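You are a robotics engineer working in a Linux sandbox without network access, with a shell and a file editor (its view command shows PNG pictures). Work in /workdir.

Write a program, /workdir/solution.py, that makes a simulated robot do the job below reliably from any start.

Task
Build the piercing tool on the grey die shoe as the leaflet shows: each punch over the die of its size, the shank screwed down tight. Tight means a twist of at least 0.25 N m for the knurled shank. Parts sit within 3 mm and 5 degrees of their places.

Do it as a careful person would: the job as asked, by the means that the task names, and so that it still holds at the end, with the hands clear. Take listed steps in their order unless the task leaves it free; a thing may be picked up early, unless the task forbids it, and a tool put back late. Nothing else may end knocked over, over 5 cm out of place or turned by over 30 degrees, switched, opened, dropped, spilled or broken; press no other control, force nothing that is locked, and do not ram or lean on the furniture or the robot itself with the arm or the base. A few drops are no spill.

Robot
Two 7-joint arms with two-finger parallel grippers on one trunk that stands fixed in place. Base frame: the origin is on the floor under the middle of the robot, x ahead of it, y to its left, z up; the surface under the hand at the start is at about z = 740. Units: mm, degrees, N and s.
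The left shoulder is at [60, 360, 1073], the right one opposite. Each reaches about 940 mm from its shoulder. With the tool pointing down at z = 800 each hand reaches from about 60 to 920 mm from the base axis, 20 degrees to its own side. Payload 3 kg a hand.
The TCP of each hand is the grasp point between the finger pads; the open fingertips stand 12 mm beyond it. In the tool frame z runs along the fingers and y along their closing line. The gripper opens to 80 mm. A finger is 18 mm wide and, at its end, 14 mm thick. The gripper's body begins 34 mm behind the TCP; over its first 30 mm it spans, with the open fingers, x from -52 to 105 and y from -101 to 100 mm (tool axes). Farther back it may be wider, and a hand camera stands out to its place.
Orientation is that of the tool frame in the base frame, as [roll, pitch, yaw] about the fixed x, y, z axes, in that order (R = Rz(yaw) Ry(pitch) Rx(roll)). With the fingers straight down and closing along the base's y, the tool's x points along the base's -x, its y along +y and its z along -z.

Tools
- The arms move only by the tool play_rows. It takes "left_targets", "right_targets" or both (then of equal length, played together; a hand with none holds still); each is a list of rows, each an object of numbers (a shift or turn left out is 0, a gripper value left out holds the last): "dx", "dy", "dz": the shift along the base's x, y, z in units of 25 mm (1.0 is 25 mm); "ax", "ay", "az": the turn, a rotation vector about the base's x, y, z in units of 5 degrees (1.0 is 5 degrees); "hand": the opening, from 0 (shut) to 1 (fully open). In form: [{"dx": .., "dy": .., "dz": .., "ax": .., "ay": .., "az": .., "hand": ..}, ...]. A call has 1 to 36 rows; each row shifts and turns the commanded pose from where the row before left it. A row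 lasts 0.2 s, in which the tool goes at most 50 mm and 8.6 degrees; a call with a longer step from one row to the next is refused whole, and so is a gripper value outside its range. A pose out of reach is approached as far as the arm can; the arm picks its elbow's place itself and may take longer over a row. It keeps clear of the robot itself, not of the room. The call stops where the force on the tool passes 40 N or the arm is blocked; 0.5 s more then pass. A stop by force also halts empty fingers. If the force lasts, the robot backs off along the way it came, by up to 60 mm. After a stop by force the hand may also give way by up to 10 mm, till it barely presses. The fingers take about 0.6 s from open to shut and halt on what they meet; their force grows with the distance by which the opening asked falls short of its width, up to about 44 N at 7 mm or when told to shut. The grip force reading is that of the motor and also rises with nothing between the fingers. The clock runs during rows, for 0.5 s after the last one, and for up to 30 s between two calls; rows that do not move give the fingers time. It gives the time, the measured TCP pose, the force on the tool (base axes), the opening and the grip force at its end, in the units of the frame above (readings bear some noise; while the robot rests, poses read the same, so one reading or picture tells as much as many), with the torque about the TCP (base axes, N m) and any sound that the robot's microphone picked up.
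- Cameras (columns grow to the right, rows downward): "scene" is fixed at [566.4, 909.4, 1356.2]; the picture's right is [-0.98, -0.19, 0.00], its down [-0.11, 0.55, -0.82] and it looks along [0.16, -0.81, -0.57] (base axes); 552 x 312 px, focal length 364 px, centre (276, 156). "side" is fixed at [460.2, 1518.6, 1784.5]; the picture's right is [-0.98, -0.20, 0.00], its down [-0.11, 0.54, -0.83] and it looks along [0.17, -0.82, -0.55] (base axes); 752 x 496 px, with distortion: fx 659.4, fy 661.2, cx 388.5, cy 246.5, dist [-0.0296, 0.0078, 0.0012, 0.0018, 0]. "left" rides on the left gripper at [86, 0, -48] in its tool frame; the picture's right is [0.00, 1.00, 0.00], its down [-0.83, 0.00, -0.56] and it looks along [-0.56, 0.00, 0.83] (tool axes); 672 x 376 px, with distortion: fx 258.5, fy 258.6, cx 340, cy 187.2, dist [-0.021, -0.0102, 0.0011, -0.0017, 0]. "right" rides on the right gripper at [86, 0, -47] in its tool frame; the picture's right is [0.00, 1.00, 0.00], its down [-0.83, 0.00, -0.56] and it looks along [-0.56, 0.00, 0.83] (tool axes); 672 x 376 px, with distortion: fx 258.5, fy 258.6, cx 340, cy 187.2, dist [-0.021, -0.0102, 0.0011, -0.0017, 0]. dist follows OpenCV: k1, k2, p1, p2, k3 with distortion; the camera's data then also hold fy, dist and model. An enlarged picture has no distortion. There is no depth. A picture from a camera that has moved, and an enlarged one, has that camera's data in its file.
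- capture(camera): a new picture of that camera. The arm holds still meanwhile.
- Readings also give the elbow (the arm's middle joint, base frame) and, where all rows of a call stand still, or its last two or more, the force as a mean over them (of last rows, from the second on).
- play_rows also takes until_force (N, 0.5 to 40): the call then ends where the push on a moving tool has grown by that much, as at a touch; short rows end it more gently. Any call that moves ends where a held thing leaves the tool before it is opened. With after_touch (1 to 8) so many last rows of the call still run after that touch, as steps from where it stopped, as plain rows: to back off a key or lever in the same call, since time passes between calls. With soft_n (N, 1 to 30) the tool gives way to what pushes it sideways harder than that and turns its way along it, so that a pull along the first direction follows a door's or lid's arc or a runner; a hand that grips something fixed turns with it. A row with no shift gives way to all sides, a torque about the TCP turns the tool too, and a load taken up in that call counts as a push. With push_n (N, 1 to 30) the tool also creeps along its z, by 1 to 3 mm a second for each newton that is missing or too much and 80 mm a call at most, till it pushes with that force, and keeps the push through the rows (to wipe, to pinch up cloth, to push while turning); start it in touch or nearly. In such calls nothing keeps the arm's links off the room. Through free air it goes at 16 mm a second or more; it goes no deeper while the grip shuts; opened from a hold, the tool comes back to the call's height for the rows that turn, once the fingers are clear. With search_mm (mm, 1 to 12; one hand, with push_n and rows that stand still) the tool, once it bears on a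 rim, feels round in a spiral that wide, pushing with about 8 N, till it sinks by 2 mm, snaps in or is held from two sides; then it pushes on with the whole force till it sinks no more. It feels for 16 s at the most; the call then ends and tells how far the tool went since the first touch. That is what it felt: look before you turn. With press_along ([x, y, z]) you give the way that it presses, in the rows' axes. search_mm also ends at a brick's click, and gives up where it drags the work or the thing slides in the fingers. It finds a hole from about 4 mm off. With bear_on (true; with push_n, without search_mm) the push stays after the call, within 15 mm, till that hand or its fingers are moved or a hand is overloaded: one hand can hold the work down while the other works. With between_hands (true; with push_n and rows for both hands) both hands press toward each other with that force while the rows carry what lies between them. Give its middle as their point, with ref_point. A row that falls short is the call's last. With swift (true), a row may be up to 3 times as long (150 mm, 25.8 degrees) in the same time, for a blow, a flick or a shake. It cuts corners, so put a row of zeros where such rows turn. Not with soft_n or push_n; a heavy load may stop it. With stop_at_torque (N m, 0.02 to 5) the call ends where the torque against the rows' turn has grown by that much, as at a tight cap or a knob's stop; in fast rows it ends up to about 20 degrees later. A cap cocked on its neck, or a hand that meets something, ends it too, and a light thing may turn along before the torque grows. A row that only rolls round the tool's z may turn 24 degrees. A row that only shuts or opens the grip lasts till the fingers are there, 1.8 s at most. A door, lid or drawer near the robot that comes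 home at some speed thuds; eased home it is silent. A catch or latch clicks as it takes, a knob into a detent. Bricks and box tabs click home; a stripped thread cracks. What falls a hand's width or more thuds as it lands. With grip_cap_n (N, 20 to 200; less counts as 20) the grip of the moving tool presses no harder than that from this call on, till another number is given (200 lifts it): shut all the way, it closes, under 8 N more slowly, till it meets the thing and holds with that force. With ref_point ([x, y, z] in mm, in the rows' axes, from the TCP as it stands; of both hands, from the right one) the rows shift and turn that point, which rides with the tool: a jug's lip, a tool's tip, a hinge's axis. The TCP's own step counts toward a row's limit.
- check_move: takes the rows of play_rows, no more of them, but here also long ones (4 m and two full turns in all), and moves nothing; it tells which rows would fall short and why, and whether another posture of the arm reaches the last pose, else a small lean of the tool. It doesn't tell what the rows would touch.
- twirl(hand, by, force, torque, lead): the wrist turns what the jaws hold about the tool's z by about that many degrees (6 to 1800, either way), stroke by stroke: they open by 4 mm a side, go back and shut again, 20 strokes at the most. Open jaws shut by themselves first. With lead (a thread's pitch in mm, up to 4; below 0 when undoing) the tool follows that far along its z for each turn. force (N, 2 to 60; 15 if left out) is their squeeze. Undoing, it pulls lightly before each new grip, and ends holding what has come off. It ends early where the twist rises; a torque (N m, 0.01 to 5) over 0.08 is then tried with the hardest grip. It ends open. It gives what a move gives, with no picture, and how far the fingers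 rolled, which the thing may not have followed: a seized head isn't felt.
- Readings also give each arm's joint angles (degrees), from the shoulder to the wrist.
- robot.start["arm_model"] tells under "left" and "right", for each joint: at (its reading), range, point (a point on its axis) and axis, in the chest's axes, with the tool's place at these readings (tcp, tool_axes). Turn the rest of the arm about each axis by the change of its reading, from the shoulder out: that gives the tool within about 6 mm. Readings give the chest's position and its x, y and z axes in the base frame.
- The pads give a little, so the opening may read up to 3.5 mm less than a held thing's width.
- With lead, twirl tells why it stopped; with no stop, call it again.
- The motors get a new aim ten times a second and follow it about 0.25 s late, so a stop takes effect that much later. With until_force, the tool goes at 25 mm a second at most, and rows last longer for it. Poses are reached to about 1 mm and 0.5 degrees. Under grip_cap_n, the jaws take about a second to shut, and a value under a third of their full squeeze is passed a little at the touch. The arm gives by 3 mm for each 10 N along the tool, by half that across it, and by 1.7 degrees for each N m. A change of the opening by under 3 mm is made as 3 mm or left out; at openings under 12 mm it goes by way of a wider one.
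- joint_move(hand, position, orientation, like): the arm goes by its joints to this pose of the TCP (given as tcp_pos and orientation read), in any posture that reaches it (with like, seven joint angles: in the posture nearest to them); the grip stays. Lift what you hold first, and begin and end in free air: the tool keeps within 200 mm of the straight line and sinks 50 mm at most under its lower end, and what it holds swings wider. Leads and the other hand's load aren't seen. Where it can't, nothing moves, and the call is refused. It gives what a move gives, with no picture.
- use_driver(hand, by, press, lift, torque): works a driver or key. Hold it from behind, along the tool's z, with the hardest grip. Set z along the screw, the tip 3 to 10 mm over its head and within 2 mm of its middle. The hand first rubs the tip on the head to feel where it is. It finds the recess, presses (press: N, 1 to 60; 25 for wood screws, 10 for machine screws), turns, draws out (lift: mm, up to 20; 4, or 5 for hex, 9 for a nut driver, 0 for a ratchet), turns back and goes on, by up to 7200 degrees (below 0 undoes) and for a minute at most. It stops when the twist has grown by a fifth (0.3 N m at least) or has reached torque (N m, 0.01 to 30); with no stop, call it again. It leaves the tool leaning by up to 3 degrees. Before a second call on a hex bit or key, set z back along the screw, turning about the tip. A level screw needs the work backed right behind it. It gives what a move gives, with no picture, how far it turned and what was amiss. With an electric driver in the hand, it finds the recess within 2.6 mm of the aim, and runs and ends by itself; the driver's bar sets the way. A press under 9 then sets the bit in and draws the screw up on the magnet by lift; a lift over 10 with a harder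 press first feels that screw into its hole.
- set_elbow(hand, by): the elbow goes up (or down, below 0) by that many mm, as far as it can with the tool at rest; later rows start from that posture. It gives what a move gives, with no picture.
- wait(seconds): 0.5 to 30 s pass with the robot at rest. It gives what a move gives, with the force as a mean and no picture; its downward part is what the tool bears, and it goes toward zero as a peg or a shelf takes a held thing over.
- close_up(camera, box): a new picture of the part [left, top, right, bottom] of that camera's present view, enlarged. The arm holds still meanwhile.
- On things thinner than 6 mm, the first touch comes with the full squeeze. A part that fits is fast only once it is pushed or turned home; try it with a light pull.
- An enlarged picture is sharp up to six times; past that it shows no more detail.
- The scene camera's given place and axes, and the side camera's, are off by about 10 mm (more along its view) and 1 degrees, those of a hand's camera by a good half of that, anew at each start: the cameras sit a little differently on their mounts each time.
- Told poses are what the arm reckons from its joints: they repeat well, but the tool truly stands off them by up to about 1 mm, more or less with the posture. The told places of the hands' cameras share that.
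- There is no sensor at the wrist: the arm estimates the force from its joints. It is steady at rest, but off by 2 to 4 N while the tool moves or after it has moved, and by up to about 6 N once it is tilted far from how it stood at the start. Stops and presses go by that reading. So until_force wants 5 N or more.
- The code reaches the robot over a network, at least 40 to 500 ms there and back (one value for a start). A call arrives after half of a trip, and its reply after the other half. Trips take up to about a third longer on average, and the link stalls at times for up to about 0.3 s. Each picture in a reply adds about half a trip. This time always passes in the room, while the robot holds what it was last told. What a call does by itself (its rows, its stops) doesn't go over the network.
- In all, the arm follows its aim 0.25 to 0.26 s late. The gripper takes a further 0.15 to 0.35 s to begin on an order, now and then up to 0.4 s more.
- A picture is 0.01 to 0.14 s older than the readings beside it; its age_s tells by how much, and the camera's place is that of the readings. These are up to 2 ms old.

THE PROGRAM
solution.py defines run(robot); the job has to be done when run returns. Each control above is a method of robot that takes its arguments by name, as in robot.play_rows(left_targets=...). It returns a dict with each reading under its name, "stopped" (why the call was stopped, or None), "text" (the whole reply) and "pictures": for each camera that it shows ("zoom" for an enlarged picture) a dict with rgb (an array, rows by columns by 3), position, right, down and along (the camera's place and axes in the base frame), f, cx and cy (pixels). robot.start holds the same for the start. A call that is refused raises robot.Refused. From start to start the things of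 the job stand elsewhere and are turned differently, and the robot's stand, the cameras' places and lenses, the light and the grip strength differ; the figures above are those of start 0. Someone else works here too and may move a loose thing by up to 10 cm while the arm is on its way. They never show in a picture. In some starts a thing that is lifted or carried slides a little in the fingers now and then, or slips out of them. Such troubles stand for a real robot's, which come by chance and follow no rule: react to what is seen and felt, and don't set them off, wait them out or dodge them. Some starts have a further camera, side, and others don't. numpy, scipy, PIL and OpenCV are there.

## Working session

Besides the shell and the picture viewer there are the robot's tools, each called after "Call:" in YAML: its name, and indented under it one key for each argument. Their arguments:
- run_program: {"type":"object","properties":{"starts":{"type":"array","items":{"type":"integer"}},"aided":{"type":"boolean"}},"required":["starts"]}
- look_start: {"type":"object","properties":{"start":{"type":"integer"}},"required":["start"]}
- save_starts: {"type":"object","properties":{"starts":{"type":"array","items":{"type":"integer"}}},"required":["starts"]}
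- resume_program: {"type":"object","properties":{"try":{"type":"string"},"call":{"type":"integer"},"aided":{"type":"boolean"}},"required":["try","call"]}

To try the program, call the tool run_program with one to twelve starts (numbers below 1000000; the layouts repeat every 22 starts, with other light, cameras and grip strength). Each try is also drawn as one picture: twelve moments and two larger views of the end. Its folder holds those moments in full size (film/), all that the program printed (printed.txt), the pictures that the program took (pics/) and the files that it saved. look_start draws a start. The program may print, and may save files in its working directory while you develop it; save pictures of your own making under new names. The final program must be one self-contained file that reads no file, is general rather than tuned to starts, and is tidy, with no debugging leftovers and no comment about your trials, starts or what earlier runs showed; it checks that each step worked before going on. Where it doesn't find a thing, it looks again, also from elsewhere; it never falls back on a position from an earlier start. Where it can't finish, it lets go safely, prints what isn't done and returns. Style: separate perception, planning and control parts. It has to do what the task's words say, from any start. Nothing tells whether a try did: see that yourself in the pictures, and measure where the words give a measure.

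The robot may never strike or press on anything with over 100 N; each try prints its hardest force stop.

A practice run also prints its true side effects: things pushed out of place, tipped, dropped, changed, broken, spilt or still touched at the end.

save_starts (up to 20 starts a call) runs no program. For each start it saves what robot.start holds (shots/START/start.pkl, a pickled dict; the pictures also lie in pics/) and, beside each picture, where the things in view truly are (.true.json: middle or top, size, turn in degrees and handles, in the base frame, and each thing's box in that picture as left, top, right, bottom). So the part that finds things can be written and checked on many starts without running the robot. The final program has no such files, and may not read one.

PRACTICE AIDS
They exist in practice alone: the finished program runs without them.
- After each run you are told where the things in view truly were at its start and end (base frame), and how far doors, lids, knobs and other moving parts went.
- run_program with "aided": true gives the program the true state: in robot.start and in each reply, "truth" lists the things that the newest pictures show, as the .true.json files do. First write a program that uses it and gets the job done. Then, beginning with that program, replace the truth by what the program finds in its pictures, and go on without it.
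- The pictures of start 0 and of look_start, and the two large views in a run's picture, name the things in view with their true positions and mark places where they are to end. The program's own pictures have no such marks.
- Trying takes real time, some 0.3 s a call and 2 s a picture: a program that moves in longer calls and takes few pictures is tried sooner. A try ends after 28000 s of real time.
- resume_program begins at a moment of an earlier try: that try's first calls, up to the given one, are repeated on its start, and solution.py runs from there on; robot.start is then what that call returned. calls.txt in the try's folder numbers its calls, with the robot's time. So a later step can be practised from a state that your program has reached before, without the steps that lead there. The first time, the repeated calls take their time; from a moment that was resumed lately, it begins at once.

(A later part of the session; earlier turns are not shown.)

```bash
cd /workdir && cat src/d_finding.py
```

```text
# ----------------------------------------------------------------------------------------------
# Perception: finding the things on the bench
# ----------------------------------------------------------------------------------------------

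WORK_AREA = ((480, 1020), (-520, 640))
CELL = 1.5
SURE = 0.33


def tones(rgb):
    logs = np.log(np.asarray(rgb, np.float32) + 6)
    return np.stack([logs[..., 0] - logs[..., 1], logs[..., 2] - logs[..., 1], logs[..., 1]], -1)


def wood_tone(view):
    """The tone of the table, which stands in for a white balance."""
    found = tones(cv2.blur(view.rgb, (5, 5))).reshape(-1, 3)
    woody = (found[:, 0] > 0.03) & (found[:, 0] < 0.45) & (found[:, 1] < -0.18) & (found[:, 1] > -0.6)
    return np.median(found[woody] if woody.sum() > 1000 else found, axis=0)


def spot(view, kind, foot_height, count=4):
    """Rough poses at which the view shows a face of the kind's colour and outline, best first."""
    shape = kind.shape
    xs, ys = (np.arange(low, high, CELL) for low, high in WORK_AREA)
    cells = np.stack(np.broadcast_arrays(xs[:, None], ys[None], foot_height + shape.height), -1)
    alike = kind.tint.likeness(tones(view.colours(cells)) - view.wood) * view.inside(view.project(cells))
    half = math.ceil((shape.radius + 6) / CELL)
    x, y = np.mgrid[-half:half + 1, -half:half + 1] * CELL
    yaws = [0] if shape.round else np.arange(0, 180, 5)
    scores = []
    for yaw in yaws:
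        c, s = math.cos(math.radians(yaw)), math.sin(math.radians(yaw))
        face = shape.on_face(c * x + s * y, c * y - s * x)
        around = shape.on_face(c * x + s * y, c * y - s * x, inset=-6) & ~face
        kernel = face / face.sum() - 0.7 * around / around.sum()
        scores.append(cv2.filter2D(alike.astype(np.float32), -1, kernel.astype(np.float32)))
    best, best_yaw, found = np.max(scores, 0), np.argmax(scores, 0), []
    while len(found) < count and best.max() > 0.15:
        i, j = np.unravel_index(best.argmax(), best.shape)
        found.append(upright([xs[i], ys[j], foot_height], yaws[best_yaw[i, j]]))
        best[np.hypot(xs[:, None] - xs[i], ys[None] - ys[j]) < shape.radius + 6] = 0
    return found


def face_likeness(view, kind, pose, others=()):
    """How much of the face that is in sight has the kind's colour."""
    shape = kind.shape
    x, y = np.mgrid[-1:1:41j, -1:1:41j] * shape.radius
    on = shape.on_face(x, y, inset=0.8)
    points = apply(pose, np.stack([x[on], y[on], np.full(on.sum(), shape.height)], 1))
    points = points[view.sees(points, others)]
    if len(points) < 0.2 * on.sum():
        return 0.0
    return float(kind.tint.likeness(tones(view.colours(points)) - view.wood).mean())


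def spun(pose, angle):
    return pose @ upright([0, 0, 0], angle)


def recognise(view, kind, rough, reach, others=(), lift=0.6):
    """Fits the kind, standing upright, within the reach of a rough pose and lift of its height.

    A plate is tried both ways round. The score also counts the colour of the face.
    """
    shape = kind.shape
    doubt = doubt_of([reach, reach, lift], [0.15 + lift / 6] * 2 + [3])
    spins = [0] if shape.round else np.linspace(-1, 1, 2 * math.ceil(reach / 4) + 1) * min(reach / 2, 6)
    ray = unit(view.eye - rough[:3, 3])
    poses = [shifted(spun(rough, spin), ray * depth) for spin in spins
             for depth in ([0] if lift < 3 else [-1.5 * lift, 0, 1.5 * lift])]
    match = locate(view, shape, poses, level_grid(reach, 1.0), doubt, others)
    ways = [match.pose] if shape.round else [match.pose, spun(match.pose, 180)]
    match = max((refine([view], shape, pose, doubt, others) for pose in ways), key=lambda m: m.score)
    match.score *= min(1.0, face_likeness(view, kind, match.pose, others) / 0.5)
    return match


def find_guide(view, thing, others):
    """Fits a plate that cannot be far from where it is thought to be."""
    return locate(view, thing.kind.shape, [thing.pose], level_grid(2, 0.5), doubt_of([2, 2, 1.5], [0.3, 0.3, 0.6]), others)


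def fit_held(view, kind, held):
    axes = view.tool[:3, :3]
    return refine([view], kind.shape, view.tool @ held, doubt_of([1, 0.5, 1], [0.3, 1.5, 0.3], axes))


def grounded(view, pose, point, height):
    """The pose, stood upright and slid along the sight line till its point is at that height."""
    seen = apply(pose, point)
    seen = view.eye + (seen - view.eye) * (height - view.eye[2]) / (seen[2] - view.eye[2])
    return upright(seen, yaw_of(pose)) @ frame(-np.asarray(point, float))


@dataclass
class Sighting:
    side: str
    told: np.ndarray        # the camera's pose as the arm tells it
    seen: np.ndarray        # the shoe's pose in the camera's frame
    weight: np.ndarray      # whitens an error of that pose


def sighting_of(side, view, match):
    spread = match.spread + doubt_of([0.35] * 3, [0.12] * 3)
    return Sighting(side, view.told, inverse(view.pose) @ match.pose, np.linalg.cholesky(np.linalg.inv(spread)).T)


def calibrate(sightings):
    """The shoe's pose and the true mounts of the hand cameras that best explain the sightings."""
    middle = [0, 0, SHOE.shape.height / 2]

    def unpack(x):
        mounts = {side: frame(x[i:i + 3], turn(x[i + 3:i + 6])) for side, i in (("left", 4), ("right", 10))}
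        return upright(x[:3], x[3]), mounts

    def errors(x):
        shoe, mounts = unpack(x)
        found = [[(x[2] - TABLE_HEIGHT) / 1.0], x[4:] / np.tile([4, 4, 7, 0.6, 0.6, 0.6], 2)]
        for sighting in sightings:
            seen = sighting.told @ mounts[sighting.side] @ sighting.seen
            spin = turn_vector(seen[:3, :3] @ shoe[:3, :3].T)
            found.append(sighting.weight @ np.r_[apply(seen, middle) - apply(shoe, middle), spin])
        return np.concatenate(found)

    first = sightings[0].told @ sightings[0].seen
    start = np.r_[first[:2, 3], TABLE_HEIGHT, yaw_of(first), np.zeros(12)]
    return unpack(least_squares(errors, start, loss="soft_l1", f_scale=2.0).x)


class Eye:
    """The camera on one hand."""

    def __init__(self, robot, arm):
        self.robot, self.arm, self.side = robot, arm, arm.side
        self.lens = View(robot.start["pictures"][self.side])
        self.on_tool = inverse(arm.pose) @ self.lens.told
        self.mount = np.eye(4)
        self.wood = wood_tone(self.lens)

    def view_of(self, picture):
        view = View(picture, self.mount, self.wood)
        view.tool = view.told @ inverse(self.on_tool)
        view.screens = [Body(finger_solids(self.arm.width, padding=1.5), view.tool)]
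        return view

    def wide(self):
        return self.view_of(self.robot.capture(camera=self.side)["pictures"][self.side])

    def close(self, shape, pose, margin):
        """A picture of the shape at this pose and of the margin round it, at up to 4 px a mm."""
        camera = self.arm.pose @ self.on_tool @ self.mount
        pixels = self.lens.project(apply(pose, shape.hull), camera)
        scale = self.lens.focal[0] / max(apply(inverse(camera), pose[:3, 3])[2], 30)
        extent = np.ptp(pixels, axis=0) + 2 * margin * scale
        size = self.lens.size * min(1.0, max(*(extent / self.lens.size), scale / 4, 1 / 6))
        corner = np.clip((pixels.min(0) + pixels.max(0) - size) / 2, 0, self.lens.size - size)
        box = [float(np.floor(edge)) for edge in (*corner, *(corner + size))]
        return self.view_of(self.robot.close_up(camera=self.side, box=box)["pictures"]["zoom"])

    def viewpoint(self, point, rotation, distance):
        """The tool's pose at which the camera looks at the point from that distance."""
        return frame(point - rotation @ apply(self.on_tool, [0, 0, distance]), rotation)


def look_for(eye, bench, thing, view):
    """The pose of a thing that the view shows standing on the table, or None."""
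    kind, others = thing.kind, bench.screens(but=thing)
    height = bench.level + kind.stand
    for rough in spot(view, kind, height):
        if any(other.body.distance(apply(rough, [0, 0, kind.shape.height - 2])) < 3 for other in bench.known(but=thing)):
            continue
        close = eye.close(kind.shape, rough, 25)
        match = recognise(close, kind, rough, 14, others)
        if match.score > SURE:
            return grounded(close, match.pose, [0, 0, kind.shape.height], height + kind.shape.height)
    return None


def look_in_rack(eye, bench, view):
    """Notes which of the missing pillars and punches stands in each slot of the rack."""
    for along in RACK_SLOTS:
        slot = bench.rack.pose @ frame([along, 0, PILLAR.stand])
        wanted = {thing.kind: thing for thing in bench.missing() if thing.kind.stand == PILLAR.stand}
        taken = any(np.linalg.norm(thing.pose[:3, 3] - slot[:3, 3]) < 10 for thing in bench.known())
        if taken or not wanted or not view.sees(apply(slot, PILLAR.shape.hull)).all():
            continue
        close = eye.close(PILLAR.shape, slot, 10)
        matches = {kind: recognise(close, kind, slot, 3, bench.screens()) for kind in wanted}
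        kind = max(matches, key=lambda kind: matches[kind].score)
        if matches[kind].score > SURE:
            top = kind.shape.height
            wanted[kind].pose = grounded(close, matches[kind].pose, [0, 0, top], slot[2, 3] + top)


def look_round(eye, bench):
    """Notes every missing thing that can be made out from where the camera stands."""
    view = eye.wide()
    for thing in sorted(bench.missing(), key=lambda thing: -thing.kind.shape.radius):
        if thing.kind.stand != PILLAR.stand:
            thing.pose = look_for(eye, bench, thing, view)
        if thing.kind is SHANK and bench.holder is None:
            bench.holder = thing.pose
    if bench.rack.pose is not None:
        look_in_rack(eye, bench, view)
```

```bash
cd /workdir && cat src/e_planning.py src/f_control.py
```

```text
# ----------------------------------------------------------------------------------------------
# Planning: what an arm reaches, and how a hand takes and places a part
# ----------------------------------------------------------------------------------------------

FINGERS_DOWN = np.diag([-1.0, 1.0, -1.0])
FINGERTIP, FINGER_HALF_WIDTH = 12.0, 9.0
FINGER = [(9, 0, 14.5, -8, 12), (10, 3, 20, -16, -8), (11, 5, 28, -34, -16)]
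PALM = [Box((-22, -101, -100), (22, 101, -34)), Box((-52, -17, -80), (-22, 17, -37)),
        Box((22, -8, -90), (50, 8, -60)), Box((50, -8, -75), (70, 8, -48)), Box((70, -24, -72), (105, 24, -34))]
RELEASE = 8
TWISTS = np.arange(-190, 91, 10)
TILTS = (0, 8, 16, 22, 28, 33, 38, 43, 48)


class Trouble(Exception):
    """A step did not go as it should."""


def finger_solids(opening, padding=0.0):
    boxes = []
    for half_width, inner, outer, back, front in FINGER:
        for side in (-1, 1):
            ys = sorted(side * (opening / 2 + y) for y in (inner - padding / 3, outer + padding))
            boxes.append(Box((-half_width - padding, ys[0], back - padding), (half_width + padding, ys[1], front)))
    return boxes


@functools.cache
def hand_skin(opening):
    return np.vstack([box.skin(4.5) for box in finger_solids(opening)] + [box.skin(8) for box in PALM])


def attitude(heading, tilt):
    """The tool's rotation: a heading of 0 has the camera at the robot's side, a tilt raises it."""
    return turn([0, 0, heading]) @ turn([0, tilt, 0]) @ FINGERS_DOWN


def heading_of(tool):
    return math.degrees(math.atan2(-tool[0, 1], tool[1, 1]))


def lowest_edge(tool):
    """The middle of the shut fingertips' lowest edge or face, in the tool's frame."""
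    return np.array([-FINGER_HALF_WIDTH * np.clip(tool[2, 0] / 0.08, -1, 1), 0, FINGERTIP])


def finger_drop(tool):
    """How far the fingertips reach below the TCP."""
    return FINGERTIP * abs(tool[2, 2]) + FINGER_HALF_WIDTH * abs(tool[2, 0])


class Reach:
    """Where one arm can put its tool."""

    STRETCH, WRIST_OFFSET, HAND_LENGTH = 719.3, 88.0, 207.0

    def __init__(self, start, side):
        self.sign = 1 if side == "left" else -1
        self.shoulder = np.add(start["chest position"], start["arm_model"][side]["point"][0])

    def azimuth(self, position):
        return math.degrees(math.atan2(position[1] - self.shoulder[1], position[0] - self.shoulder[0]))

    def twist(self, tool):
        """About the angle of the arm's last joint."""
        return wrap(self.sign * (heading_of(tool) - self.azimuth(tool[:3, 3])) + 45) - 45

    def stance(self, position, twist, tilt):
        return frame(position, attitude(self.azimuth(position) + self.sign * twist, tilt))

    def spare(self, tool):
        """By how much the arm could stretch farther."""
        axis = tool[:3, 2]
        way = self.shoulder - (tool[:3, 3] - self.HAND_LENGTH * axis)
        along = way @ axis
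        return self.STRETCH - math.hypot(along, np.linalg.norm(way - along * axis) - self.WRIST_OFFSET)

    def strain(self, tool, rise=0.0):
        """The cost of working at this pose and up to that far over it; infinite if out of reach."""
        spare = min(self.spare(tool), self.spare(raised(tool, rise)))
        twist = self.twist(tool)
        if spare < 3 or not TWISTS[0] - 3 < twist < TWISTS[-1] + 5:
            return math.inf
        lean = tool[:2, 2]
        askew = np.linalg.norm(lean - np.linalg.norm(lean) * unit(tool[:2, 3] - self.shoulder[:2]))
        return 1.5 * max(0, 16 - spare) + 0.2 * max(0, abs(twist + 50) - 125) + 0.01 * abs(twist) + 25 * askew

    def path(self, start, end, pace):
        """The poses of the rows from start to end, drawn in where they would be out of reach."""
        headings = [self.azimuth(pose[:3, 3]) + self.sign * self.twist(pose) for pose in (start, end)]
        leans = [turn([0, 0, -heading]) @ pose[:3, :3] for heading, pose in zip(headings, (start, end))]
        lean = turn_vector(leans[1] @ leans[0].T)
        spare = min(10, self.spare(start) - 0.5, self.spare(end) - 0.5)
        count = math.ceil(max(np.linalg.norm(end[:3, 3] - start[:3, 3]) / pace, 1,
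                              (abs(headings[1] - headings[0]) + np.linalg.norm(lean) / 2) / 8))
        while True:
            poses = [start]
            for part in np.arange(1, count + 1) / count:
                rotation = turn([0, 0, np.interp(part, [0, 1], headings)]) @ turn(part * lean) @ leans[0]
                pose = frame(start[:3, 3] + part * (end[:3, 3] - start[:3, 3]), rotation)
                while self.spare(pose) < spare:
                    pose[:2, 3] += 0.5 * unit(self.shoulder[:2] - pose[:2, 3])
                poses.append(pose)
            if all(shift <= pace + 1 and spin < 8.3 for shift, spin in map(gap_between, poses, poses[1:])):
                return poses[1:]
            count += 1


def crowding(tool, opening, bench, obstacles):
    """The cost of having the hand here among the obstacles; infinite if it would touch one."""
    points = apply(tool, hand_skin(opening))
    far_side = max([body.pose[0, 3] for body in obstacles] + [tool[0, 3]]) + 30
    beyond = (points[:, 0] - far_side - (points[:, 2] - bench.level)).max()
    points = points[points[:, 2] < bench.skyline() + 10]
    if not len(points):
        return 0.0
    near = [body for body in obstacles if np.linalg.norm(body.pose[:2, 3] - tool[:2, 3]) < 230]
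    gap = min([body.distance(points).min() for body in near] + [points[:, 2].min() - bench.level + 3])
    return math.inf if gap < 0.5 else 30 / gap + 0.4 * max(0, beyond)


def lowest_hold(step, tool, held, bench):
    """The tool's pose over the seat at which the part is in as far as the fingers can take it."""
    if not step.pressed:
        return tool
    return raised(tool, max(0, bench.level + step.entry + finger_drop(tool) - tool[2, 3]))


def plan_placing(reach, step, held, bench, obstacles):
    """The cost and pose of the best way to hold the part at its seat."""
    seat, best = bench.seat(step), (math.inf, None)
    for spin in range(0, 360, 10) if step.kind.shape.round else [0]:
        tool = spun(seat, spin) @ inverse(held)
        cost = reach.strain(tool, step.entry - step.rest + 20)
        if cost < best[0]:
            lowest = raised(lowest_hold(step, tool, held, bench), 5 * step.pressed)
            cost += crowding(lowest, step.kind.width + RELEASE, bench, obstacles)
            best = min(best, (cost, tool), key=lambda option: option[0])
    return best


@dataclass
class Grasp:
    cost: float
    arm: object = None
    thing: Thing = None
    tool: np.ndarray = None
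    opening: float = None


def holds_of(reach, thing):
    """Ways to hold an upright part: (cost, tool poses that hold it alike)."""
    kind = thing.kind
    if kind.shape.round:
        point = apply(thing.pose, [0, 0, kind.grip])
        return [(0.6 * tilt, [reach.stance(point, twist, tilt) for twist in TWISTS]) for tilt in TILTS]
    return [(0.8 * abs(tilt) + 0.3 * abs(along), [thing.pose @ frame([along, 0, kind.grip], attitude(heading, tilt))])
            for heading in (0, 180) for tilt in (0, -6, 6, -12, 12) for along in (0, -14, 14, -7, 7)]


def plan_grasp(arms, things, step, bench):
    """The best arm, part and grasp for this step."""
    best = Grasp(math.inf)
    for arm, thing in itertools.product(arms, things):
        obstacles = bench.obstacles(but=thing)
        for cost, tools in sorted(holds_of(arm.reach, thing), key=lambda hold: hold[0]):
            tools = [(arm.reach.strain(tool, 60), tool) for tool in tools]
            if cost + min(strain for strain, _ in tools) >= best.cost:
                continue
            cost += plan_placing(arm.reach, step, inverse(tools[0][1]) @ thing.pose, bench, obstacles)[0]
            for (strain, tool), (play, risk) in itertools.product(tools, ((14, 0), (10, 3), (6, 8))):
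                if cost + strain + risk < best.cost:
                    opening = thing.kind.width + play
                    total = cost + strain + risk + crowding(tool, opening, bench, obstacles)
                    best = min(best, Grasp(total, arm, thing, tool, opening), key=lambda grasp: grasp.cost)
    if best.arm is None:
        raise Trouble(f"no hand can take the {step.kind.name} to its place")
    return best


# ----------------------------------------------------------------------------------------------
# Control: moving an arm and its jaws
# ----------------------------------------------------------------------------------------------

STILL = {"dx": 0.0}
MOST_ROWS, FULL_OPENING = 36, 80.0


class Link:
    """Passes orders to the robot and keeps its newest readings."""

    def __init__(self, robot):
        self.robot, self.readings = robot, robot.start

    def order(self, control, **arguments):
        try:
            self.readings = getattr(self.robot, control)(**arguments)
        except self.robot.Refused as refusal:
            raise Trouble(f"the robot refused an order: {refusal}") from refusal
        return self.readings


def row_between(start, end):
    shift = (end[:3, 3] - start[:3, 3]) / 25
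    spin = turn_vector(end[:3, :3] @ start[:3, :3].T) / 5
    return dict(zip(("dx", "dy", "dz", "ax", "ay", "az"), map(float, (*shift, *spin))))


class Arm:
    def __init__(self, link, side):
        self.link, self.side = link, side
        self.reach = Reach(link.readings, side)

    def reading(self, name):
        return np.array(self.link.readings[f"{self.side}_{name}"], float)

    @property
    def pose(self):
        rotation = Rotation.from_euler("xyz", self.reading("orientation"), degrees=True)
        return frame(self.reading("tcp_pos"), rotation.as_matrix())

    @property
    def height(self):
        return self.reading("tcp_pos")[2]

    @property
    def width(self):
        return float(self.reading("grip_width"))

    def play(self, rows, **options):
        return self.link.order("play_rows", **{f"{self.side}_targets": rows}, **options)

    def move(self, *targets, pace=35, opening=None, **options):
        """Goes straight from target to target; it is trouble if the arm is stopped or falls short."""
        poses = [self.pose]
        for target in targets:
            if max(gap_between(poses[-1], target)) > 0.05:
                poses += self.reach.path(poses[-1], target, pace) + [target]
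        rows = list(map(row_between, poses, poses[1:])) or [dict(STILL)]
        if opening is not None:
            rows[0]["hand"] = opening / FULL_OPENING
        for first in range(0, len(rows), MOST_ROWS):
            reply = self.play(rows[first:first + MOST_ROWS], **options)
            if reply["stopped"]:
                raise Trouble(f"the {self.side} arm was stopped: {reply['stopped']}")
        shift, spin = gap_between(self.pose, targets[-1])
        if shift > 6 or spin > 4:
            raise Trouble(f"the {self.side} arm fell short by {shift:.0f} mm and {spin:.0f} degrees")

    def travel(self, target, ceiling, opening=None):
        """Goes up, across at no less than that height of the TCP, and down to the target."""
        up, over = (raised(pose, max(0, ceiling - pose[2, 3])) for pose in (self.pose, target))
        self.move(up, over, target, opening=opening)

    def settle(self, target, within=0.35):
        for _ in range(4):
            shift, spin = gap_between(self.pose, target)
            if shift < 2 * within and spin < within and np.linalg.norm((self.pose - target)[:2, 3]) < within:
                break
            self.move(target, pace=10)

    def set_jaws(self, opening):
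        self.play([{"hand": opening / FULL_OPENING}, STILL, STILL])

    def push(self, force, distance=0.0):
        """Creeps down by about that distance, giving way sideways, till it bears with that force."""
        rows = [STILL] * int(min(MOST_ROWS, 7 + distance / 2.2))
        self.play(rows, push_n=float(np.clip(force, 1, 30)), press_along=[0, 0, -1], soft_n=2)

    def feel_for_hole(self, force, within):
        self.play([STILL] * 4, push_n=float(np.clip(force, 1, 30)), press_along=[0, 0, -1], search_mm=within)

    def twirl(self, angle, torque):
        """Screws in what stands between the jaws; tells whether the twist rose to that torque."""
        reply = self.link.order("twirl", hand=self.side, by=angle, force=20, torque=torque, lead=THREAD_PITCH)
        return reply["fingers rolled"], "torque asked for" in (reply["stopped"] or "")
```

```bash
cd /workdir && cat src/g_task.py dev/debug.py dev/build.sh dev/lib.py
```

```text
# ----------------------------------------------------------------------------------------------
# The job
# ----------------------------------------------------------------------------------------------

ATTEMPTS = 5
LOOKOUTS = {"left": [(640, 280, 1020), (700, 100, 1000), (660, 470, 1000)],
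            "right": [(640, -150, 1020), (660, -330, 1000)]}
PARKING = (680, 520, 1000)
FAR_VIEWS = [(40, 0, 210), (-60, 0, 210), (-170, 0, 210), (0, 0, 330), (-150, 25, 230), (-185, 40, 220)]
NEAR_VIEWS = [(-180, 35, 130), (-150, 42, 130), (-180, 0, 110), (0, 0, 110)]


class Job:
    def __init__(self, robot):
        link = Link(robot)
        self.arms = [Arm(link, side) for side in ("left", "right")]
        self.eyes = {arm: Eye(robot, arm) for arm in self.arms}
        self.bench = Bench()
        self.sightings = []
        self.to_do = [f"fit the {step.kind.name}" for step in LEAFLET] + ["tighten the shank"]

    def build(self):
        self.survey()
        for step in LEAFLET:
            self.persist(self.fit, step)
        self.persist(self.tighten)

    def persist(self, action, *arguments):
        for attempt in range(1, ATTEMPTS + 1):
            try:
                action(*arguments)
                self.to_do.pop(0)
                return
            except Trouble as trouble:
                if attempt == ATTEMPTS:
                    raise
                print(f"Trying again to {self.to_do[0]}: {trouble}")

    # Getting about

    def ceiling(self, below_tcp=15):
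        return self.bench.skyline() + 20 + below_tcp

    def park(self, arm):
        spot_ = np.multiply(PARKING, [1, arm.reach.sign, 1])
        if np.linalg.norm(arm.pose[:3, 3] - spot_) > 20:
            arm.travel(arm.reach.stance(spot_, 0, 0), self.ceiling() + 40)

    def make_room_for(self, arm):
        for other in self.arms:
            if other is not arm:
                self.park(other)

    def look_out(self, arm, position):
        self.make_room_for(arm)
        arm.travel(frame(position, attitude(0, 0)), self.ceiling() + 40, opening=FULL_OPENING)

    # Surveying

    def survey(self):
        self.find_shoe()
        for arm in self.arms[::-1]:
            self.sight_shoe(arm, FAR_VIEWS)
            self.look_out(arm, LOOKOUTS[arm.side][0])
            self.eyes[arm].wood = wood_tone(self.eyes[arm].wide())
            look_round(self.eyes[arm], self.bench)
        self.search()
        for arm in self.arms[::-1]:
            self.sight_shoe(arm, NEAR_VIEWS)

    def find_shoe(self):
        for arm in self.arms:
            eye = self.eyes[arm]
            for position in LOOKOUTS[arm.side]:
                self.look_out(arm, position)
                view = eye.wide()
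                view.wood = eye.wood = wood_tone(view)
                if any(self.note_shoe(eye, rough) for rough in spot(view, SHOE, TABLE_HEIGHT)):
                    return
        raise Trouble("the die shoe is nowhere to be seen")

    def note_shoe(self, eye, rough):
        """Takes a picture of the shoe and lets it improve the shoe's pose and the cameras' mounts."""
        first = all(sighting.side != eye.side for sighting in self.sightings)
        view = eye.close(SHOE.shape, rough, 30 if first else 14)
        match = recognise(view, SHOE, rough, 24 if first else 10, self.bench.screens(but=self.bench.shoe), lift=6)
        if match.score < SURE:
            return False
        self.sightings.append(sighting_of(eye.side, view, match))
        self.bench.shoe.pose, mounts = calibrate(self.sightings)
        for each in self.eyes.values():
            each.mount = mounts[each.side]
        return True

    def sight_shoe(self, arm, views):
        self.make_room_for(arm)
        eye, shoe = self.eyes[arm], self.bench.shoe
        for twist, tilt, distance in views:
            top = apply(shoe.pose, [0, 0, SHOE.shape.height])
            tool = eye.viewpoint(top, arm.reach.stance(top, twist, tilt)[:3, :3], distance)
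            if arm.reach.strain(tool) + crowding(tool, FULL_OPENING, self.bench, self.bench.obstacles()) < 15:
                arm.travel(tool, self.ceiling(), opening=FULL_OPENING)
                self.note_shoe(eye, shoe.pose)

    def search(self):
        """Looks from one place after another till nothing is missing."""
        for arm in self.arms:
            for position in LOOKOUTS[arm.side]:
                if self.bench.missing():
                    self.look_out(arm, position)
                    look_round(self.eyes[arm], self.bench)

    # Fitting a part

    def fit(self, step):
        if any(thing.kind is step.kind for thing in self.bench.missing()):
            self.search()
        things = [thing for thing in self.bench.known() if thing.kind is step.kind and not thing.fitted]
        if not things:
            raise Trouble(f"the {step.kind.name} is nowhere to be seen")
        grasp = plan_grasp(self.arms, things, step, self.bench)
        arm, thing = grasp.arm, grasp.thing
        self.make_room_for(arm)
        held = self.take(grasp)
        held = self.bring(arm, step, held)
        self.insert(arm, step, held)
        if step.pressed:
            self.press(arm, step)
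        self.confirm(arm, step, thing)

    def take(self, grasp):
        """Picks the part up; gives its pose in the tool's frame."""
        arm, thing, kind = grasp.arm, grasp.thing, grasp.thing.kind
        eye, top = self.eyes[arm], [0, 0, kind.shape.height]
        above = kind.shape.height - kind.grip + finger_drop(grasp.tool) + 10
        arm.travel(raised(grasp.tool, above), self.ceiling(), opening=grasp.opening)
        view = eye.close(kind.shape, thing.pose, 12)
        match = recognise(view, kind, thing.pose, 5, self.bench.screens(but=thing))
        pose = grounded(view, match.pose, top, apply(thing.pose, top)[2])
        if kind.shape.round:
            pose = frame(pose[:3, 3], thing.pose[:3, :3])
        if match.score < SURE or gap_between(pose, thing.pose)[1] > 6:
            self.lose(arm, thing)
            raise Trouble(f"the {kind.name} is not where it was")
        tool = pose @ inverse(thing.pose) @ grasp.tool
        thing.pose = pose
        arm.settle(raised(tool, above), within=0.6)
        arm.move(tool, pace=5, until_force=14)
        arm.settle(tool, within=0.5)
        arm.set_jaws(0)
        arm.play([STILL] * 3)
        if abs(arm.width - kind.width + 0.6) > 2.5:
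            arm.set_jaws(grasp.opening)
            self.lose(arm, thing)
            raise Trouble(f"the jaws did not close on the {kind.name}")
        view = eye.close(kind.shape, pose, 8)
        match = recognise(view, kind, pose, 2, self.bench.screens(but=thing))
        if match.score > SURE:
            pose = grounded(view, match.pose, top, apply(pose, top)[2])
        held = inverse(view.tool) @ pose
        fit_held(view, kind, held)
        thing.pose = None
        arm.move(raised(arm.pose, 26), pace=7)
        return held

    def lose(self, arm, thing):
        """Backs off and looks for a part that is not where it was thought to be."""
        thing.pose = None
        arm.move(raised(arm.pose, max(0, self.bench.level + 220 - arm.height)), opening=FULL_OPENING)
        look_round(self.eyes[arm], self.bench)

    def bring(self, arm, step, held):
        """Carries the part to just over its seat."""
        kind, eye = step.kind, self.eyes[arm]
        _, tool = plan_placing(arm.reach, step, held, self.bench, self.bench.obstacles())
        if tool is None:
            raise Trouble(f"the {kind.name} cannot be brought to its place as it is held")
        to_entry = step.entry - step.rest
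        arm.travel(raised(tool, to_entry + 9), self.ceiling(max(15, kind.grip)))
        if arm.width < kind.width - 4:
            raise Trouble(f"the {kind.name} slipped out of the fingers")
        seat = self.bench.seat(step)
        if step.guide is not None:
            guide = next(thing for thing in self.bench.known() if thing.kind is step.guide)
            view = eye.close(guide.kind.shape, guide.pose, 6)
            others = self.bench.screens(but=guide) + [Body(kind.shape.solids, view.tool @ held)]
            match = find_guide(view, guide, others)
            hole = [step.along, 0, guide.kind.shape.height]
            if match.score > SURE:
                mouth = apply(grounded(view, match.pose, hole, self.bench.level + step.entry), hole)
                tool = shifted(tool, (mouth - seat[:3, 3]) * [1, 1, 0])
        fit_held(eye.close(kind.shape, arm.pose @ held, 12), kind, held)
        arm.settle(raised(tool, to_entry + 2.5))
        return held

    def insert(self, arm, step, held):
        """Pushes the part in as far as the fingers can, and lets go."""
        kind = step.kind

        def foot():
            return (arm.pose @ held)[2, 3] - self.bench.level

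        seated = raised(arm.pose, step.rest - foot())
        lowest = step.rest + lowest_hold(step, seated, held, self.bench)[2, 3] - seated[2, 3]
        light = max(6.0, arm.reading("ft_force")[2] + 5)
        arm.push(light, 4)
        if foot() > step.entry - min(1.2, (step.entry - step.rest) / 2):
            arm.feel_for_hole(light + 2, 3)
        if foot() > step.entry - min(1.2, (step.entry - step.rest) / 2):
            raise Trouble(f"the {kind.name} does not find its way in")
        force = light
        while foot() > lowest + 1.2 and force < kind.force + light:
            before = foot()
            arm.push(force, foot() - lowest)
            force += 6 * (before - foot() < 3)
        arm.push(1)
        arm.set_jaws(kind.width + RELEASE)

    def press(self, arm, step):
        """Presses the part home with the shut fingertips."""
        top = apply(self.bench.seat(step), [0, 0, step.kind.shape.height])
        arm.move(raised(arm.pose, 20), pace=10)
        tool = frame(top, arm.pose[:3, :3]) @ frame(-lowest_edge(arm.pose))
        arm.move(raised(tool, 16), opening=0)
        arm.settle(raised(tool, 12), within=0.6)
        for force in (10, 20, 30):
            arm.push(min(force, step.kind.force), arm.height - tool[2, 3])
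            if arm.height < tool[2, 3] + 0.6:
                break
        proud = arm.height - tool[2, 3]
        arm.push(1)
        if proud > 1.5:
            raise Trouble(f"the {step.kind.name} stands {proud:.1f} mm too high")

    def confirm(self, arm, step, thing):
        """Rises and checks that the part sits at its place."""
        kind, seat = step.kind, self.bench.seat(step)
        top = apply(seat, [0, 0, kind.shape.height])
        arm.move(raised(arm.pose, max(top[2] + 50, self.bench.level + step.entry + 30) - arm.height), pace=15)
        view = self.eyes[arm].close(kind.shape, seat, 10)
        match = recognise(view, kind, seat, 3, self.bench.screens())
        shift, spin = gap_between(match.pose, seat)
        if match.score < SURE or shift > 3 or (spin > 4 and not kind.shape.round):
            raise Trouble(f"the {kind.name} is not seen at its place")
        thing.pose, thing.fitted = seat, True

    # Tightening the shank

    def tighten(self):
        shank = next(thing for thing in self.bench.parts if thing.kind is SHANK)
        point = apply(shank.pose, [0, 0, SHANK.grip])
        arm = max(self.arms, key=lambda arm: arm.reach.spare(arm.reach.stance(point, 0, 0)))
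        self.make_room_for(arm)
        tool = arm.reach.stance(point, -45, 0)
        arm.travel(raised(tool, 30), self.ceiling(), opening=SHANK.width + 14)
        view = self.eyes[arm].close(SHANK.shape, shank.pose, 10)
        match = recognise(view, SHANK, shank.pose, 3, self.bench.screens(but=shank))
        arm.settle(raised(tool, 30))
        arm.move(tool, pace=5, until_force=14)
        arm.settle(tool)
        for _ in range(4):
            rolled, tight = arm.twirl(1080, 0.45)
            if tight:
                break
        else:
            raise Trouble("the shank does not come tight")
        arm.move(raised(arm.pose, 40), pace=15)

    def clear(self):
        for arm in self.arms:
            self.park(arm)


def run(robot):
    job = Job(robot)
    try:
        job.build()
    except Trouble as trouble:
        print(f"Stopped: {trouble}. Not done: {', '.join(job.to_do)}.")
    else:
        print("The piercing tool is built and its shank is tight.")
    job.clear()


# ---- development logging
import hashlib, pickle, copy
np.set_printoptions(suppress=True, linewidth=200, precision=2)
LOG = []; DBG = {}
def _t(): return f"{DBG['link'].readings['time']:6.1f} #{DBG['n']}"
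def _wrap(owner, name, after):
    old = getattr(owner, name) if not isinstance(owner, dict) else owner[name]
    def new(*a, **k):
        r = old(*a, **k); after(r, *a, **k); return r
    if isinstance(owner, dict): owner[name] = new
    else: setattr(owner, name, new)
def _st(arm): 
    T = arm.pose
    return f"{arm.side[0]} {T[:3,3]} h{heading_of(T):.0f} t{math.degrees(math.asin(T[2,0])):.1f} r{math.degrees(math.asin(T[2,1])):.1f} F{arm.reading('ft_force')} w{arm.width}"
def _truth(kind, pose):
    key = kind.name.split()[-2:] if 'spring' not in kind.name else ['spring']
    c = apply(pose, [0, 0, kind.shape.height / 2])
    ts = [t for t in DBG.get('truth', []) if all(k in t['name'] for k in kind.name.split()[-3:])]
    if not ts: return ''
    t = min(ts, key=lambda t: np.linalg.norm(c - t['centre']))
    return f" err{c - t['centre']} tilt{t['tilt']}"
def _rec(tag, view, kind, rough, m, others):
    v = copy.copy(view); v._slopes = {}; h = hashlib.md5(view.rgb.tobytes()).hexdigest(); v.rgb = None
    LOG.append(dict(tag=tag, n=DBG['n'], md5=h, view=v.__dict__ | {'screens': [(b.pose, [(type(s).__name__, s.__dict__) for s in b.solids]) for b in view.screens]},
                    kind=kind.name, rough=rough, pose=m.pose, score=m.score, truth=DBG.get('truth'),
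                    others=[(b.pose, [(type(s).__name__, s.__dict__) for s in b.solids]) for b in others]))
    print(_t(), f"  {tag} {kind.name} {m.score:.2f} n{m.count} {m.pose[:3,3]} d{m.pose[:3,3]-rough[:3,3]} y{yaw_of(m.pose):.1f} l{lean_of(m.pose):.1f}" + _truth(kind, m.pose))
_wrap(globals(), 'recognise', lambda r, view, kind, rough, reach, others=(), **k: _rec('see', view, kind, rough, r, others))
for _name in DEBUG_FITS if 'DEBUG_FITS' in globals() else []: pass
if 'find_guide' in globals(): _wrap(globals(), 'find_guide', lambda r, view, thing, others: _rec('guide', view, thing.kind, thing.pose, r, others))
if 'fit_held' in globals(): _wrap(globals(), 'fit_held', lambda r, view, kind, held, *a, **k: _rec('held', view, kind, view.tool @ held, r, []))
_wrap(globals(), 'calibrate', lambda r, s: print(_t(), '  cal', r[0][:3, 3], f'{yaw_of(r[0]):.2f}', *[np.r_[m[:3, 3], turn_vector(m[:3, :3])] for m in r[1].values()]))
_wrap(globals(), 'plan_grasp', lambda g, arms, things, step, bench: print(_t(), f"PLAN {step.kind.name} {g.arm.side} cost {g.cost:.0f} twist {g.arm.reach.twist(g.tool):.0f} tilt {math.degrees(math.asin(g.tool[2,0])):.0f} at {g.tool[:3,3]}"))
_wrap(Arm, 'push', lambda r, arm, force, *a, **k: print(_t(), f'  push {force:.0f}', _st(arm)))
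_wrap(Arm, 'feel_for_hole', lambda r, arm, *a: print(_t(), '  FEEL', _st(arm), arm.link.readings['stopped']))
_wrap(Arm, 'settle', lambda r, arm, target, **k: print(_t(), '  settle', _st(arm), 'off', arm.pose[:3, 3] - target[:3, 3]))
_wrap(Arm, 'travel', lambda r, arm, *a, **k: print(_t(), '  travel', _st(arm), arm.reading('joint angles').round().astype(int)))
_wrap(Arm, 'twirl', lambda r, arm, *a, **k: print(_t(), '  twirl', r, _st(arm)))
_wrap(Job, 'take', lambda r, job, g: print(_t(), '  took', _st(g.arm), 'grip', g.arm.reading('grip_force'), 'held', (r if isinstance(r, np.ndarray) else r.pose)[:3, 3]))
_wrap(Link, '__init__', lambda r, link, robot: DBG.update(link=link))
class _Spy:
    def __init__(s, robot): s.r = robot; s.start = robot.start; s.Refused = robot.Refused
    def __getattr__(s, name):
        def call(**k):
            DBG['n'] += 1; r = getattr(s.r, name)(**k)
            if r.get('truth') is not None and r.get('pictures'): DBG['truth'] = r['truth']
            ex = [l[:200] for l in r['text'].split('\n') if not l.startswith(('left_', 'right_', 'chest', 'time', 'left joints', 'right joints', 'stops so far', 'fingers rolled', 'strokes'))]
            if ex and name not in ('capture', 'close_up'): print(_t(), '  !', ex)
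            return r
        return call
_run = run
def run(robot):
    DBG['n'] = 0
    try: _run(_Spy(robot))
    finally: pickle.dump(LOG, open('log.pkl', 'wb'))
#!/bin/bash
# dev/build.sh [d]  -> solution.py (d = with development logging)
cd /workdir; cat src/*.py > solution.py; [ "$1" = d ] && cat dev/debug.py >> solution.py; python3 -c "import ast;ast.parse(open('solution.py').read())"; wc -l solution.py
import glob,pickle,sys
exec(''.join(open(f).read() for f in sorted(glob.glob('/workdir/src/*.py'))))
np.set_printoptions(suppress=True,linewidth=200,precision=2)
def overlay(view,items,k=2,others=()):
    im=cv2.resize(view.rgb[...,::-1],None,fx=k,fy=k,interpolation=cv2.INTER_CUBIC)
    for shape,pose in items:
        p,n=outline(view,shape,pose,others)
        for u in view.project(apply(pose,p)): cv2.circle(im,tuple(int(round(((c+.5)*k-.5)*16)) for c in u),12,(0,255,0),-1,cv2.LINE_AA,4)
    return im
def tile(ims,cols,out):
    h=max(i.shape[0] for i in ims); w=max(i.shape[1] for i in ims)
    ims=[cv2.copyMakeBorder(i,0,h-i.shape[0],0,w-i.shape[1],0) for i in ims]
    while len(ims)%cols: ims.append(ims[0]*0)
    cv2.imwrite(out,np.vstack([np.hstack(ims[i:i+cols]) for i in range(0,len(ims),cols)]))
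import json
def load(path):
    d=json.load(open(path[:-4]+'.json')); d['rgb']=cv2.imread(path)[...,::-1]; return d
```

```bash
cd /workdir && ls runs/015_start0 | head; ls runs/015_start0/pics | wc -l; ls runs/015_start0/pics | head -8; head -5 runs/015_start0/calls.txt | cut -c1-200; grep -v -E "travel|settle" runs/015_start0/printed.txt | cut -c1-140 | sed -n 60,151p
```

```text
calls.txt
film
film.png
log.pkl
pics
printed.txt
solution.py
314
000_left.json
000_left.png
000_right.json
000_right.png
000_scene.json
000_scene.png
000_side.json
000_side.png
1 3.4 s play_rows
2 5.1 s play_rows
3 5.3 s capture
4 6.0 s close_up
5 9.3 s play_rows
 154.8 #74   push 18 l [790.3 114.8 777.7] h-20 t-0.8 r-0.0 F[-4.   1.2 18.3] w20.4
 156.9 #75   push 1 l [790.3 114.8 777.8] h-20 t-0.6 r0.4 F[ 0.7 -0.5  0.4] w20.6
 166.2 #81   push 10 l [791.3 113.9 787.9] h-19 t0.2 r1.0 F[-0.7  0.2  9.8] w0.0
 169.0 #82   push 20 l [791.2 113.9 780.9] h-19 t-0.2 r1.1 F[ 1.1  1.  16.9] w0.0
 171.3 #83   push 30 l [791.1 113.8 777.8] h-19 t0.0 r0.4 F[-1.1  1.1 30.5] w0.0
 173.4 #84   push 1 l [788.5 115.2 778. ] h-19 t1.0 r0.5 F[0.3 0.  2.2] w0.0
 174.9 #86   see large die button 0.61 n70 [790.69 114.45 749.41] d[ 0.79 -0.27  0.26] y-90.1 l0.1 err[ 0.68  0.45 -0.59] tilt0
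 174.9 #86 PLAN small die button left cost 9 twist 0 tilt 0 at [710.21 109.78 759.56]
 178.2 #88   see small die button 0.62 n125 [711.94 110.59 740.12] d[1.73 0.81 0.55] y0.0 l0.2 err[-0.03  0.57  0.12] tilt0
 186.5 #95   see small die button 0.20 n86 [711.08 110.89 740.49] d[-1.56  0.58  0.93] y-0.0 l0.2 err[-0.89  0.88  0.49] tilt0
 186.5 #95   held small die button 0.70 n86 [711.38 110.78 740.16] d[-1.26  0.47  0.6 ] y0.0 l0.8 err[-0.52  0.74  0.16] tilt0
 188.5 #96   took l [712.5 110.1 785.3] h-21 t0.1 r0.0 F[ 0.   1.6 -0.6] w16.9 grip 44.2 held [-0.63 -0.12 19.41]
 191.6 #98   guide die shoe 0.55 n323 [790.17 129.56 740.01] d[ 0.25 -0.16  0.86] y-90.0 l0.6
 191.6 #99   held small die button 0.58 n86 [788.32 145.07 774.57] d[-1.47  0.49  0.58] y0.0 l0.9 err[-0.58  0.01  0.57] tilt0
 198.8 #104   push 6 l [790.9 144.5 783.8] h-22 t0.0 r-0.1 F[-2.2  2.5  6.7] w16.9
 198.8 #105   ! ['the left tool went since the first touch: [-0.8, 0.3, -3.9]', 'stopped in row 4 (left hand): it sank and bears again, or i
 205.5 #105   FEEL l [790.  144.8 780.1] h-22 t-0.5 r-0.1 F[ 0.6  1.1 -1.2] w16.9 stopped in row 4 (left hand): it sank and bears again, or 
 207.8 #106   push 6 l [790.  144.8 780. ] h-22 t-0.6 r0.0 F[-1.9  2.5  6.9] w16.9
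 210.0 #107   push 12 l [790.  144.8 779.9] h-22 t-0.9 r-0.0 F[-1.7  1.7 12.1] w16.9
 212.3 #108   push 18 l [790.3 144.6 777.8] h-22 t-0.9 r-0.0 F[-0.1  0.9 17.8] w16.9
 214.4 #109   push 1 l [790.3 144.6 777.8] h-22 t-0.8 r-0.0 F[1.3 1.7 1.7] w16.9
 223.4 #115   push 10 l [791.6 144.  786.4] h-22 t-1.0 r-0.0 F[-3.1  0.4 10.9] w0.0
 226.3 #116   push 20 l [791.3 144.  777.8] h-22 t-1.0 r0.1 F[-2.   1.3 19.4] w0.0
 228.4 #117   push 30 l [791.4 144.  777.8] h-22 t-0.8 r-0.0 F[ 0.  -0.5 28.2] w0.0
 230.4 #118   push 1 l [789.  144.4 778. ] h-22 t0.2 r-0.3 F[-0.8  0.7  0.8] w0.0
 231.9 #120   see small die button 0.63 n54 [790.24 144.59 749.32] d[ 0.32 -0.12  0.17] y-90.1 l0.0 err[ 0.24 -0.4  -0.68] tilt1
 231.9 #120 PLAN guide pillar left cost 26 twist -180 tilt 28 at [820.38 -59.79 823.56]
 239.4 #122   see guide pillar 0.54 n154 [819.9  -60.18 744.2 ] d[-0.48 -0.39  0.64] y90.5 l0.1 err[-0.13 -0.07  0.2 ] tilt0
 248.3 #129   see guide pillar 0.14 n104 [819.74 -60.38 744.01] d[ 0.17 -0.58  0.45] y90.5 l0.2 err[-0.26  0.47  0.01] tilt0
 248.3 #129   held guide pillar 0.48 n142 [818.49 -59.79 745.79] d[-1.08  0.01  2.23] y90.5 l1.8 err[-0.24  0.56  1.77] tilt0
 250.3 #130   took l [820.  -59.8 849.3] h151 t28.1 r0.1 F[ 0.7  0.2 -1.9] w15.9 grip 43.4 held [-37.83  -0.94  69.49]
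 254.2 #132   guide die shoe 0.66 n372 [789.49 129.67 738.71] d[-0.42 -0.05 -0.44] y-90.0 l0.5
 254.2 #133   held guide pillar 0.68 n141 [789.85 177.6  773.94] d[ 0.51 -0.75 -0.34] y109.7 l0.7 err[-0.49  0.03 -0.06] tilt0
 261.4 #138   push 6 l [790.  180.4 831.4] h170 t27.9 r0.3 F[ 0.4  1.6 -0.4] w15.9
 264.0 #139   push 6 l [790.5 180.3 825.2] h171 t27.6 r0.3 F[-0.8  2.2  4.6] w15.9
 266.1 #140   push 1 l [790.3 180.3 825.2] h171 t27.7 r0.3 F[-0.1  1.5 -0.3] w15.9
 269.6 #143   see guide pillar 0.64 n150 [789.91 179.67 745.83] d[-0.05 -0.04  0.68] y-90.0 l0.2 err[-0.19 -0.2  -0.17] tilt0
 269.6 #143 PLAN guide pillar right cost 21 twist -180 tilt 22 at [ 821.18 -109.82  823.56]
 283.8 #146   see guide pillar 0.58 n150 [ 819.74 -110.51  744.48] d[-1.45 -0.69  0.92] y90.5 l0.3 err[-0.35 -0.3   0.48] tilt0
 290.6 #151   see guide pillar 0.11 n118 [ 819.01 -110.01  744.03] d[-0.06  0.23  0.46] y90.5 l0.1 err[-1.05  0.    0.03] tilt0
 290.6 #151   held guide pillar 0.48 n155 [ 818.02 -110.36  745.92] d[-1.06 -0.12  2.36] y90.5 l1.8 err[-0.64  0.19  1.9 ] tilt0
 292.6 #152   took r [ 819.3 -110.1  849.4] h-162 t22.0 r-0.0 F[-0.8  0.6 -1.8] w15.9 grip 44.5 held [-30.49  -0.15  74.26]
 296.2 #154   guide die shoe 0.66 n360 [789.62 129.59 738.83] d[-0.29 -0.13 -0.32] y-90.1 l0.3
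 296.2 #155   held guide pillar 0.68 n155 [790.92  80.42 774.73] d[0.58 0.56 0.17] y99.8 l0.8 err[-0.67  0.11 -0.27] tilt0
 303.4 #160   push 6 r [790.2  79.2 828.7] h-152 t21.8 r-0.7 F[-0.7 -0.2 -0.8] w15.9
 305.7 #161   push 6 r [790.4  78.2 826. ] h-153 t22.2 r-1.4 F[-0.2  1.2  3.9] w15.9
 307.7 #162   push 1 r [790.1  78.  826. ] h-153 t22.3 r-1.5 F[-1.   2.9 -2.1] w15.9
 311.3 #165   see guide pillar 0.66 n150 [789.95  79.67 746.33] d[ 0.08 -0.04  1.18] y-90.0 l0.2 err[-0.23 -0.28  0.33] tilt0
 311.3 #165 PLAN stripper plate left cost 16 twist -76 tilt 0 at [624.11 422.41 756.27]
 322.8 #168   see stripper plate 0.47 n328 [630.4  409.63 740.18] d[1.34 0.31 0.91] y-69.5 l0.0 err[-0.6   0.63  0.18] tilt0
 328.9 #173   see stripper plate 0.49 n291 [630.44 409.23 740.02] d[-0.42  0.84  0.76] y-69.5 l0.1 err[0.44 0.22 0.02] tilt0
 328.9 #173   held stripper plate 0.49 n291 [630.47 409.15 739.98] d[-0.46  1.32  0.71] y-69.5 l0.1 err[ 0.47  0.14 -0.02] tilt0
 330.9 #174   took l [625.2 421.5 781.5] h-70 t0.2 r0.0 F[ 0.   0.1 -6.4] w43.6 grip 44.2 held [-14.97  -0.12  16.84]
 334.9 #176   held stripper plate 0.54 n296 [790.8  131.37 846.97] d[-0.05  1.24  0.66] y-90.0 l0.1 err[-0.2   0.38 -0.03] tilt0
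 338.6 #178   push 6 l [789.8 144.4 836.8] h-90 t-0.0 r-0.4 F[-0.3  0.3 -5.6] w43.6
 345.4 #179   push 6 l [789.6 143.4 782. ] h-90 t0.4 r0.5 F[1.  0.6 0.2] w43.6
 347.5 #180   push 1 l [789.8 143.3 783.5] h-90 t1.2 r0.8 F[-0.6 -0.6 -3.6] w43.6
 351.2 #183   see stripper plate 0.69 n251 [790.18 130.5  766.05] d[0.27 0.79 0.89] y-90.0 l0.2 err[0.18 0.48 0.05] tilt0
 351.2 #183 PLAN die spring left cost 10 twist 50 tilt 0 at [834.15 307.31 767.56]
 357.5 #185   see die spring 0.57 n169 [839.3  309.03 738.1 ] d[ 5.15  1.72 -1.47] y0.0 l0.1 err[ 1.28  0.99 -1.9 ] tilt0
 364.8 #191   see die spring 0.50 n130 [839.31 309.19 738.88] d[ 1.39  1.5  -0.69] y-0.1 l0.3 err[ 0.32  1.12 -1.12] tilt0
 364.8 #191   held die spring 0.52 n130 [839.3  309.19 738.93] d[ 0.91  1.07 -0.63] y-0.1 l0.5 err[ 0.2   1.08 -1.07] tilt0
 366.8 #192   took l [838.2 307.9 794.1] h46 t-0.1 r0.1 F[ 0.3  0.6 -1.2] w27.9 grip 43.9 held [-1.19 -0.4  28.1 ]
 370.7 #194   held die spring 0.59 n130 [790.59  78.57 845.1 ] d[ 1.32 -0.56 -0.68] y-70.4 l0.4 err[ 1.47 -0.4  -0.9 ] tilt0
 375.4 #197   push 6 l [789.1  80.3 848. ] h-24 t0.1 r0.1 F[0.2 0.5 0.5] w27.9
 381.1 #198   push 6 l [789.3  80.3 815. ] h-23 t-0.2 r0.4 F[-0.3  0.8  1.6] w27.9
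 383.7 #199   push 6 l [789.5  80.2 807.8] h-23 t-0.2 r0.4 F[-1.5  1.3  5.5] w27.9
 385.8 #200   push 1 l [789.7  80.3 808.8] h-23 t-0.2 r0.4 F[-0.4  0.7  0.5] w27.9
 388.9 #203   see die spring 0.64 n112 [791.06  79.86 778.53] d[ 1.19  0.14 -0.62] y-90.0 l0.2 err[ 0.01 -0.11 -1.47] tilt0
 388.9 #203 PLAN die spring left cost 14 twist 0 tilt 0 at [847.72 359.83 767.56]
 393.3 #205   see die spring 0.60 n169 [853.42 361.14 738.27] d[ 5.71  1.32 -1.3 ] y0.0 l0.2 err[ 0.36  0.14 -1.73] tilt0
 404.0 #214   see die spring 0.52 n129 [853.26 361.54 739.1 ] d[ 1.61  0.38 -0.46] y-0.0 l0.2 err[ 1.25  0.48 -0.9 ] tilt0
 404.0 #214   held die spring 0.54 n127 [853.3  361.52 739.15] d[ 0.93  0.07 -0.42] y-0.0 l0.5 err[ 1.14  0.52 -0.86] tilt0
 406.0 #215   took l [851.6 361.9 793.2] h-0 t0.3 r0.2 F[-0.7  0.6  0.1] w27.8 grip 43.8 held [-1.92 -0.54 27.63]
 409.3 #217   held die spring 0.56 n127 [790.53 179.16 845.76] d[ 1.04 -0.23 -0.54] y-19.9 l0.7 err[ 1.38 -0.72 -1.25] tilt0
 416.1 #222   push 6 l [788.5 180.7 847.2] h-20 t0.3 r0.1 F[-1.2  0.3 -0.2] w27.8
 421.8 #223   push 6 l [788.7 180.9 807.8] h-18 t0.4 r1.2 F[-0.7  0.1  4. ] w27.8
 423.8 #224   push 1 l [788.6 180.9 807.8] h-18 t0.4 r1.2 F[0.5 0.  0. ] w27.8
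 427.0 #227   see die spring 0.58 n113 [789.75 180.09 778.56] d[-0.21  0.37 -0.59] y-90.1 l0.2 err[-0.31  0.11 -1.44] tilt0
 427.0 #227 PLAN top plate left cost 6 twist -81 tilt 0 at [726.46 268.42 755.56]
 431.2 #229   see top plate 0.63 n461 [729.57 269.35 740.11] d[3.1  0.93 0.55] y-88.8 l0.0 err[-0.44  0.35  0.11] tilt0
 439.5 #236   see top plate 0.59 n436 [729.69 269.17 740.  ] d[0.11 0.48 0.44] y-88.8 l0.1 err[-0.32  0.17  0.  ] tilt0
 439.5 #236   held top plate 0.59 n437 [729.68 269.15 739.99] d[0.01 0.77 0.43] y-88.8 l0.0 err[-0.32  0.15 -0.01] tilt0
 441.5 #237   took l [729.5 269.5 781.6] h-89 t-0.5 r0.0 F[-0.4 -0.3 -3.7] w51.8 grip 43.7 held [-0.2  -0.19 15.92]
 444.6 #239   held top plate 0.60 n437 [790.42 130.07 846.42] d[0.01 0.81 0.43] y-90.1 l0.4 err[0.38 0.04 0.42] tilt0
 451.4 #244   push 6 l [790.1 130.6 835.2] h-90 t-0.9 r-0.1 F[-1.3  1.1 -2.5] w51.8
 454.1 #245   push 6 l [790.7 130.4 827.5] h-89 t-0.5 r0.0 F[-1.6 -0.8  3. ] w51.8
 456.2 #246   push 1 l [790.1 130.3 827.8] h-89 t-0.6 r-0.5 F[-1.2  0.9 -2.6] w51.8
 459.5 #249   see top plate 0.65 n399 [790.14 131.08 812.31] d[0.22 1.36 1.16] y-89.6 l0.1 err[0.14 0.06 0.31] tilt0
 459.5 #249 PLAN large punch right cost 31 twist -180 tilt 28 at [ 821.45 -210.46  807.56]
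 471.2 #252   see large punch 0.66 n124 [ 819.49 -210.35  743.73] d[-1.95  0.11  0.16] y90.5 l0.3 err[-0.46 -0.19 -0.27] tilt0
 480.9 #260   see large punch 0.53 n98 [ 819.08 -210.25  743.76] d[-0.44 -0.2   0.2 ] y90.4 l0.8 err[-0.94  0.23 -0.24] tilt1
```

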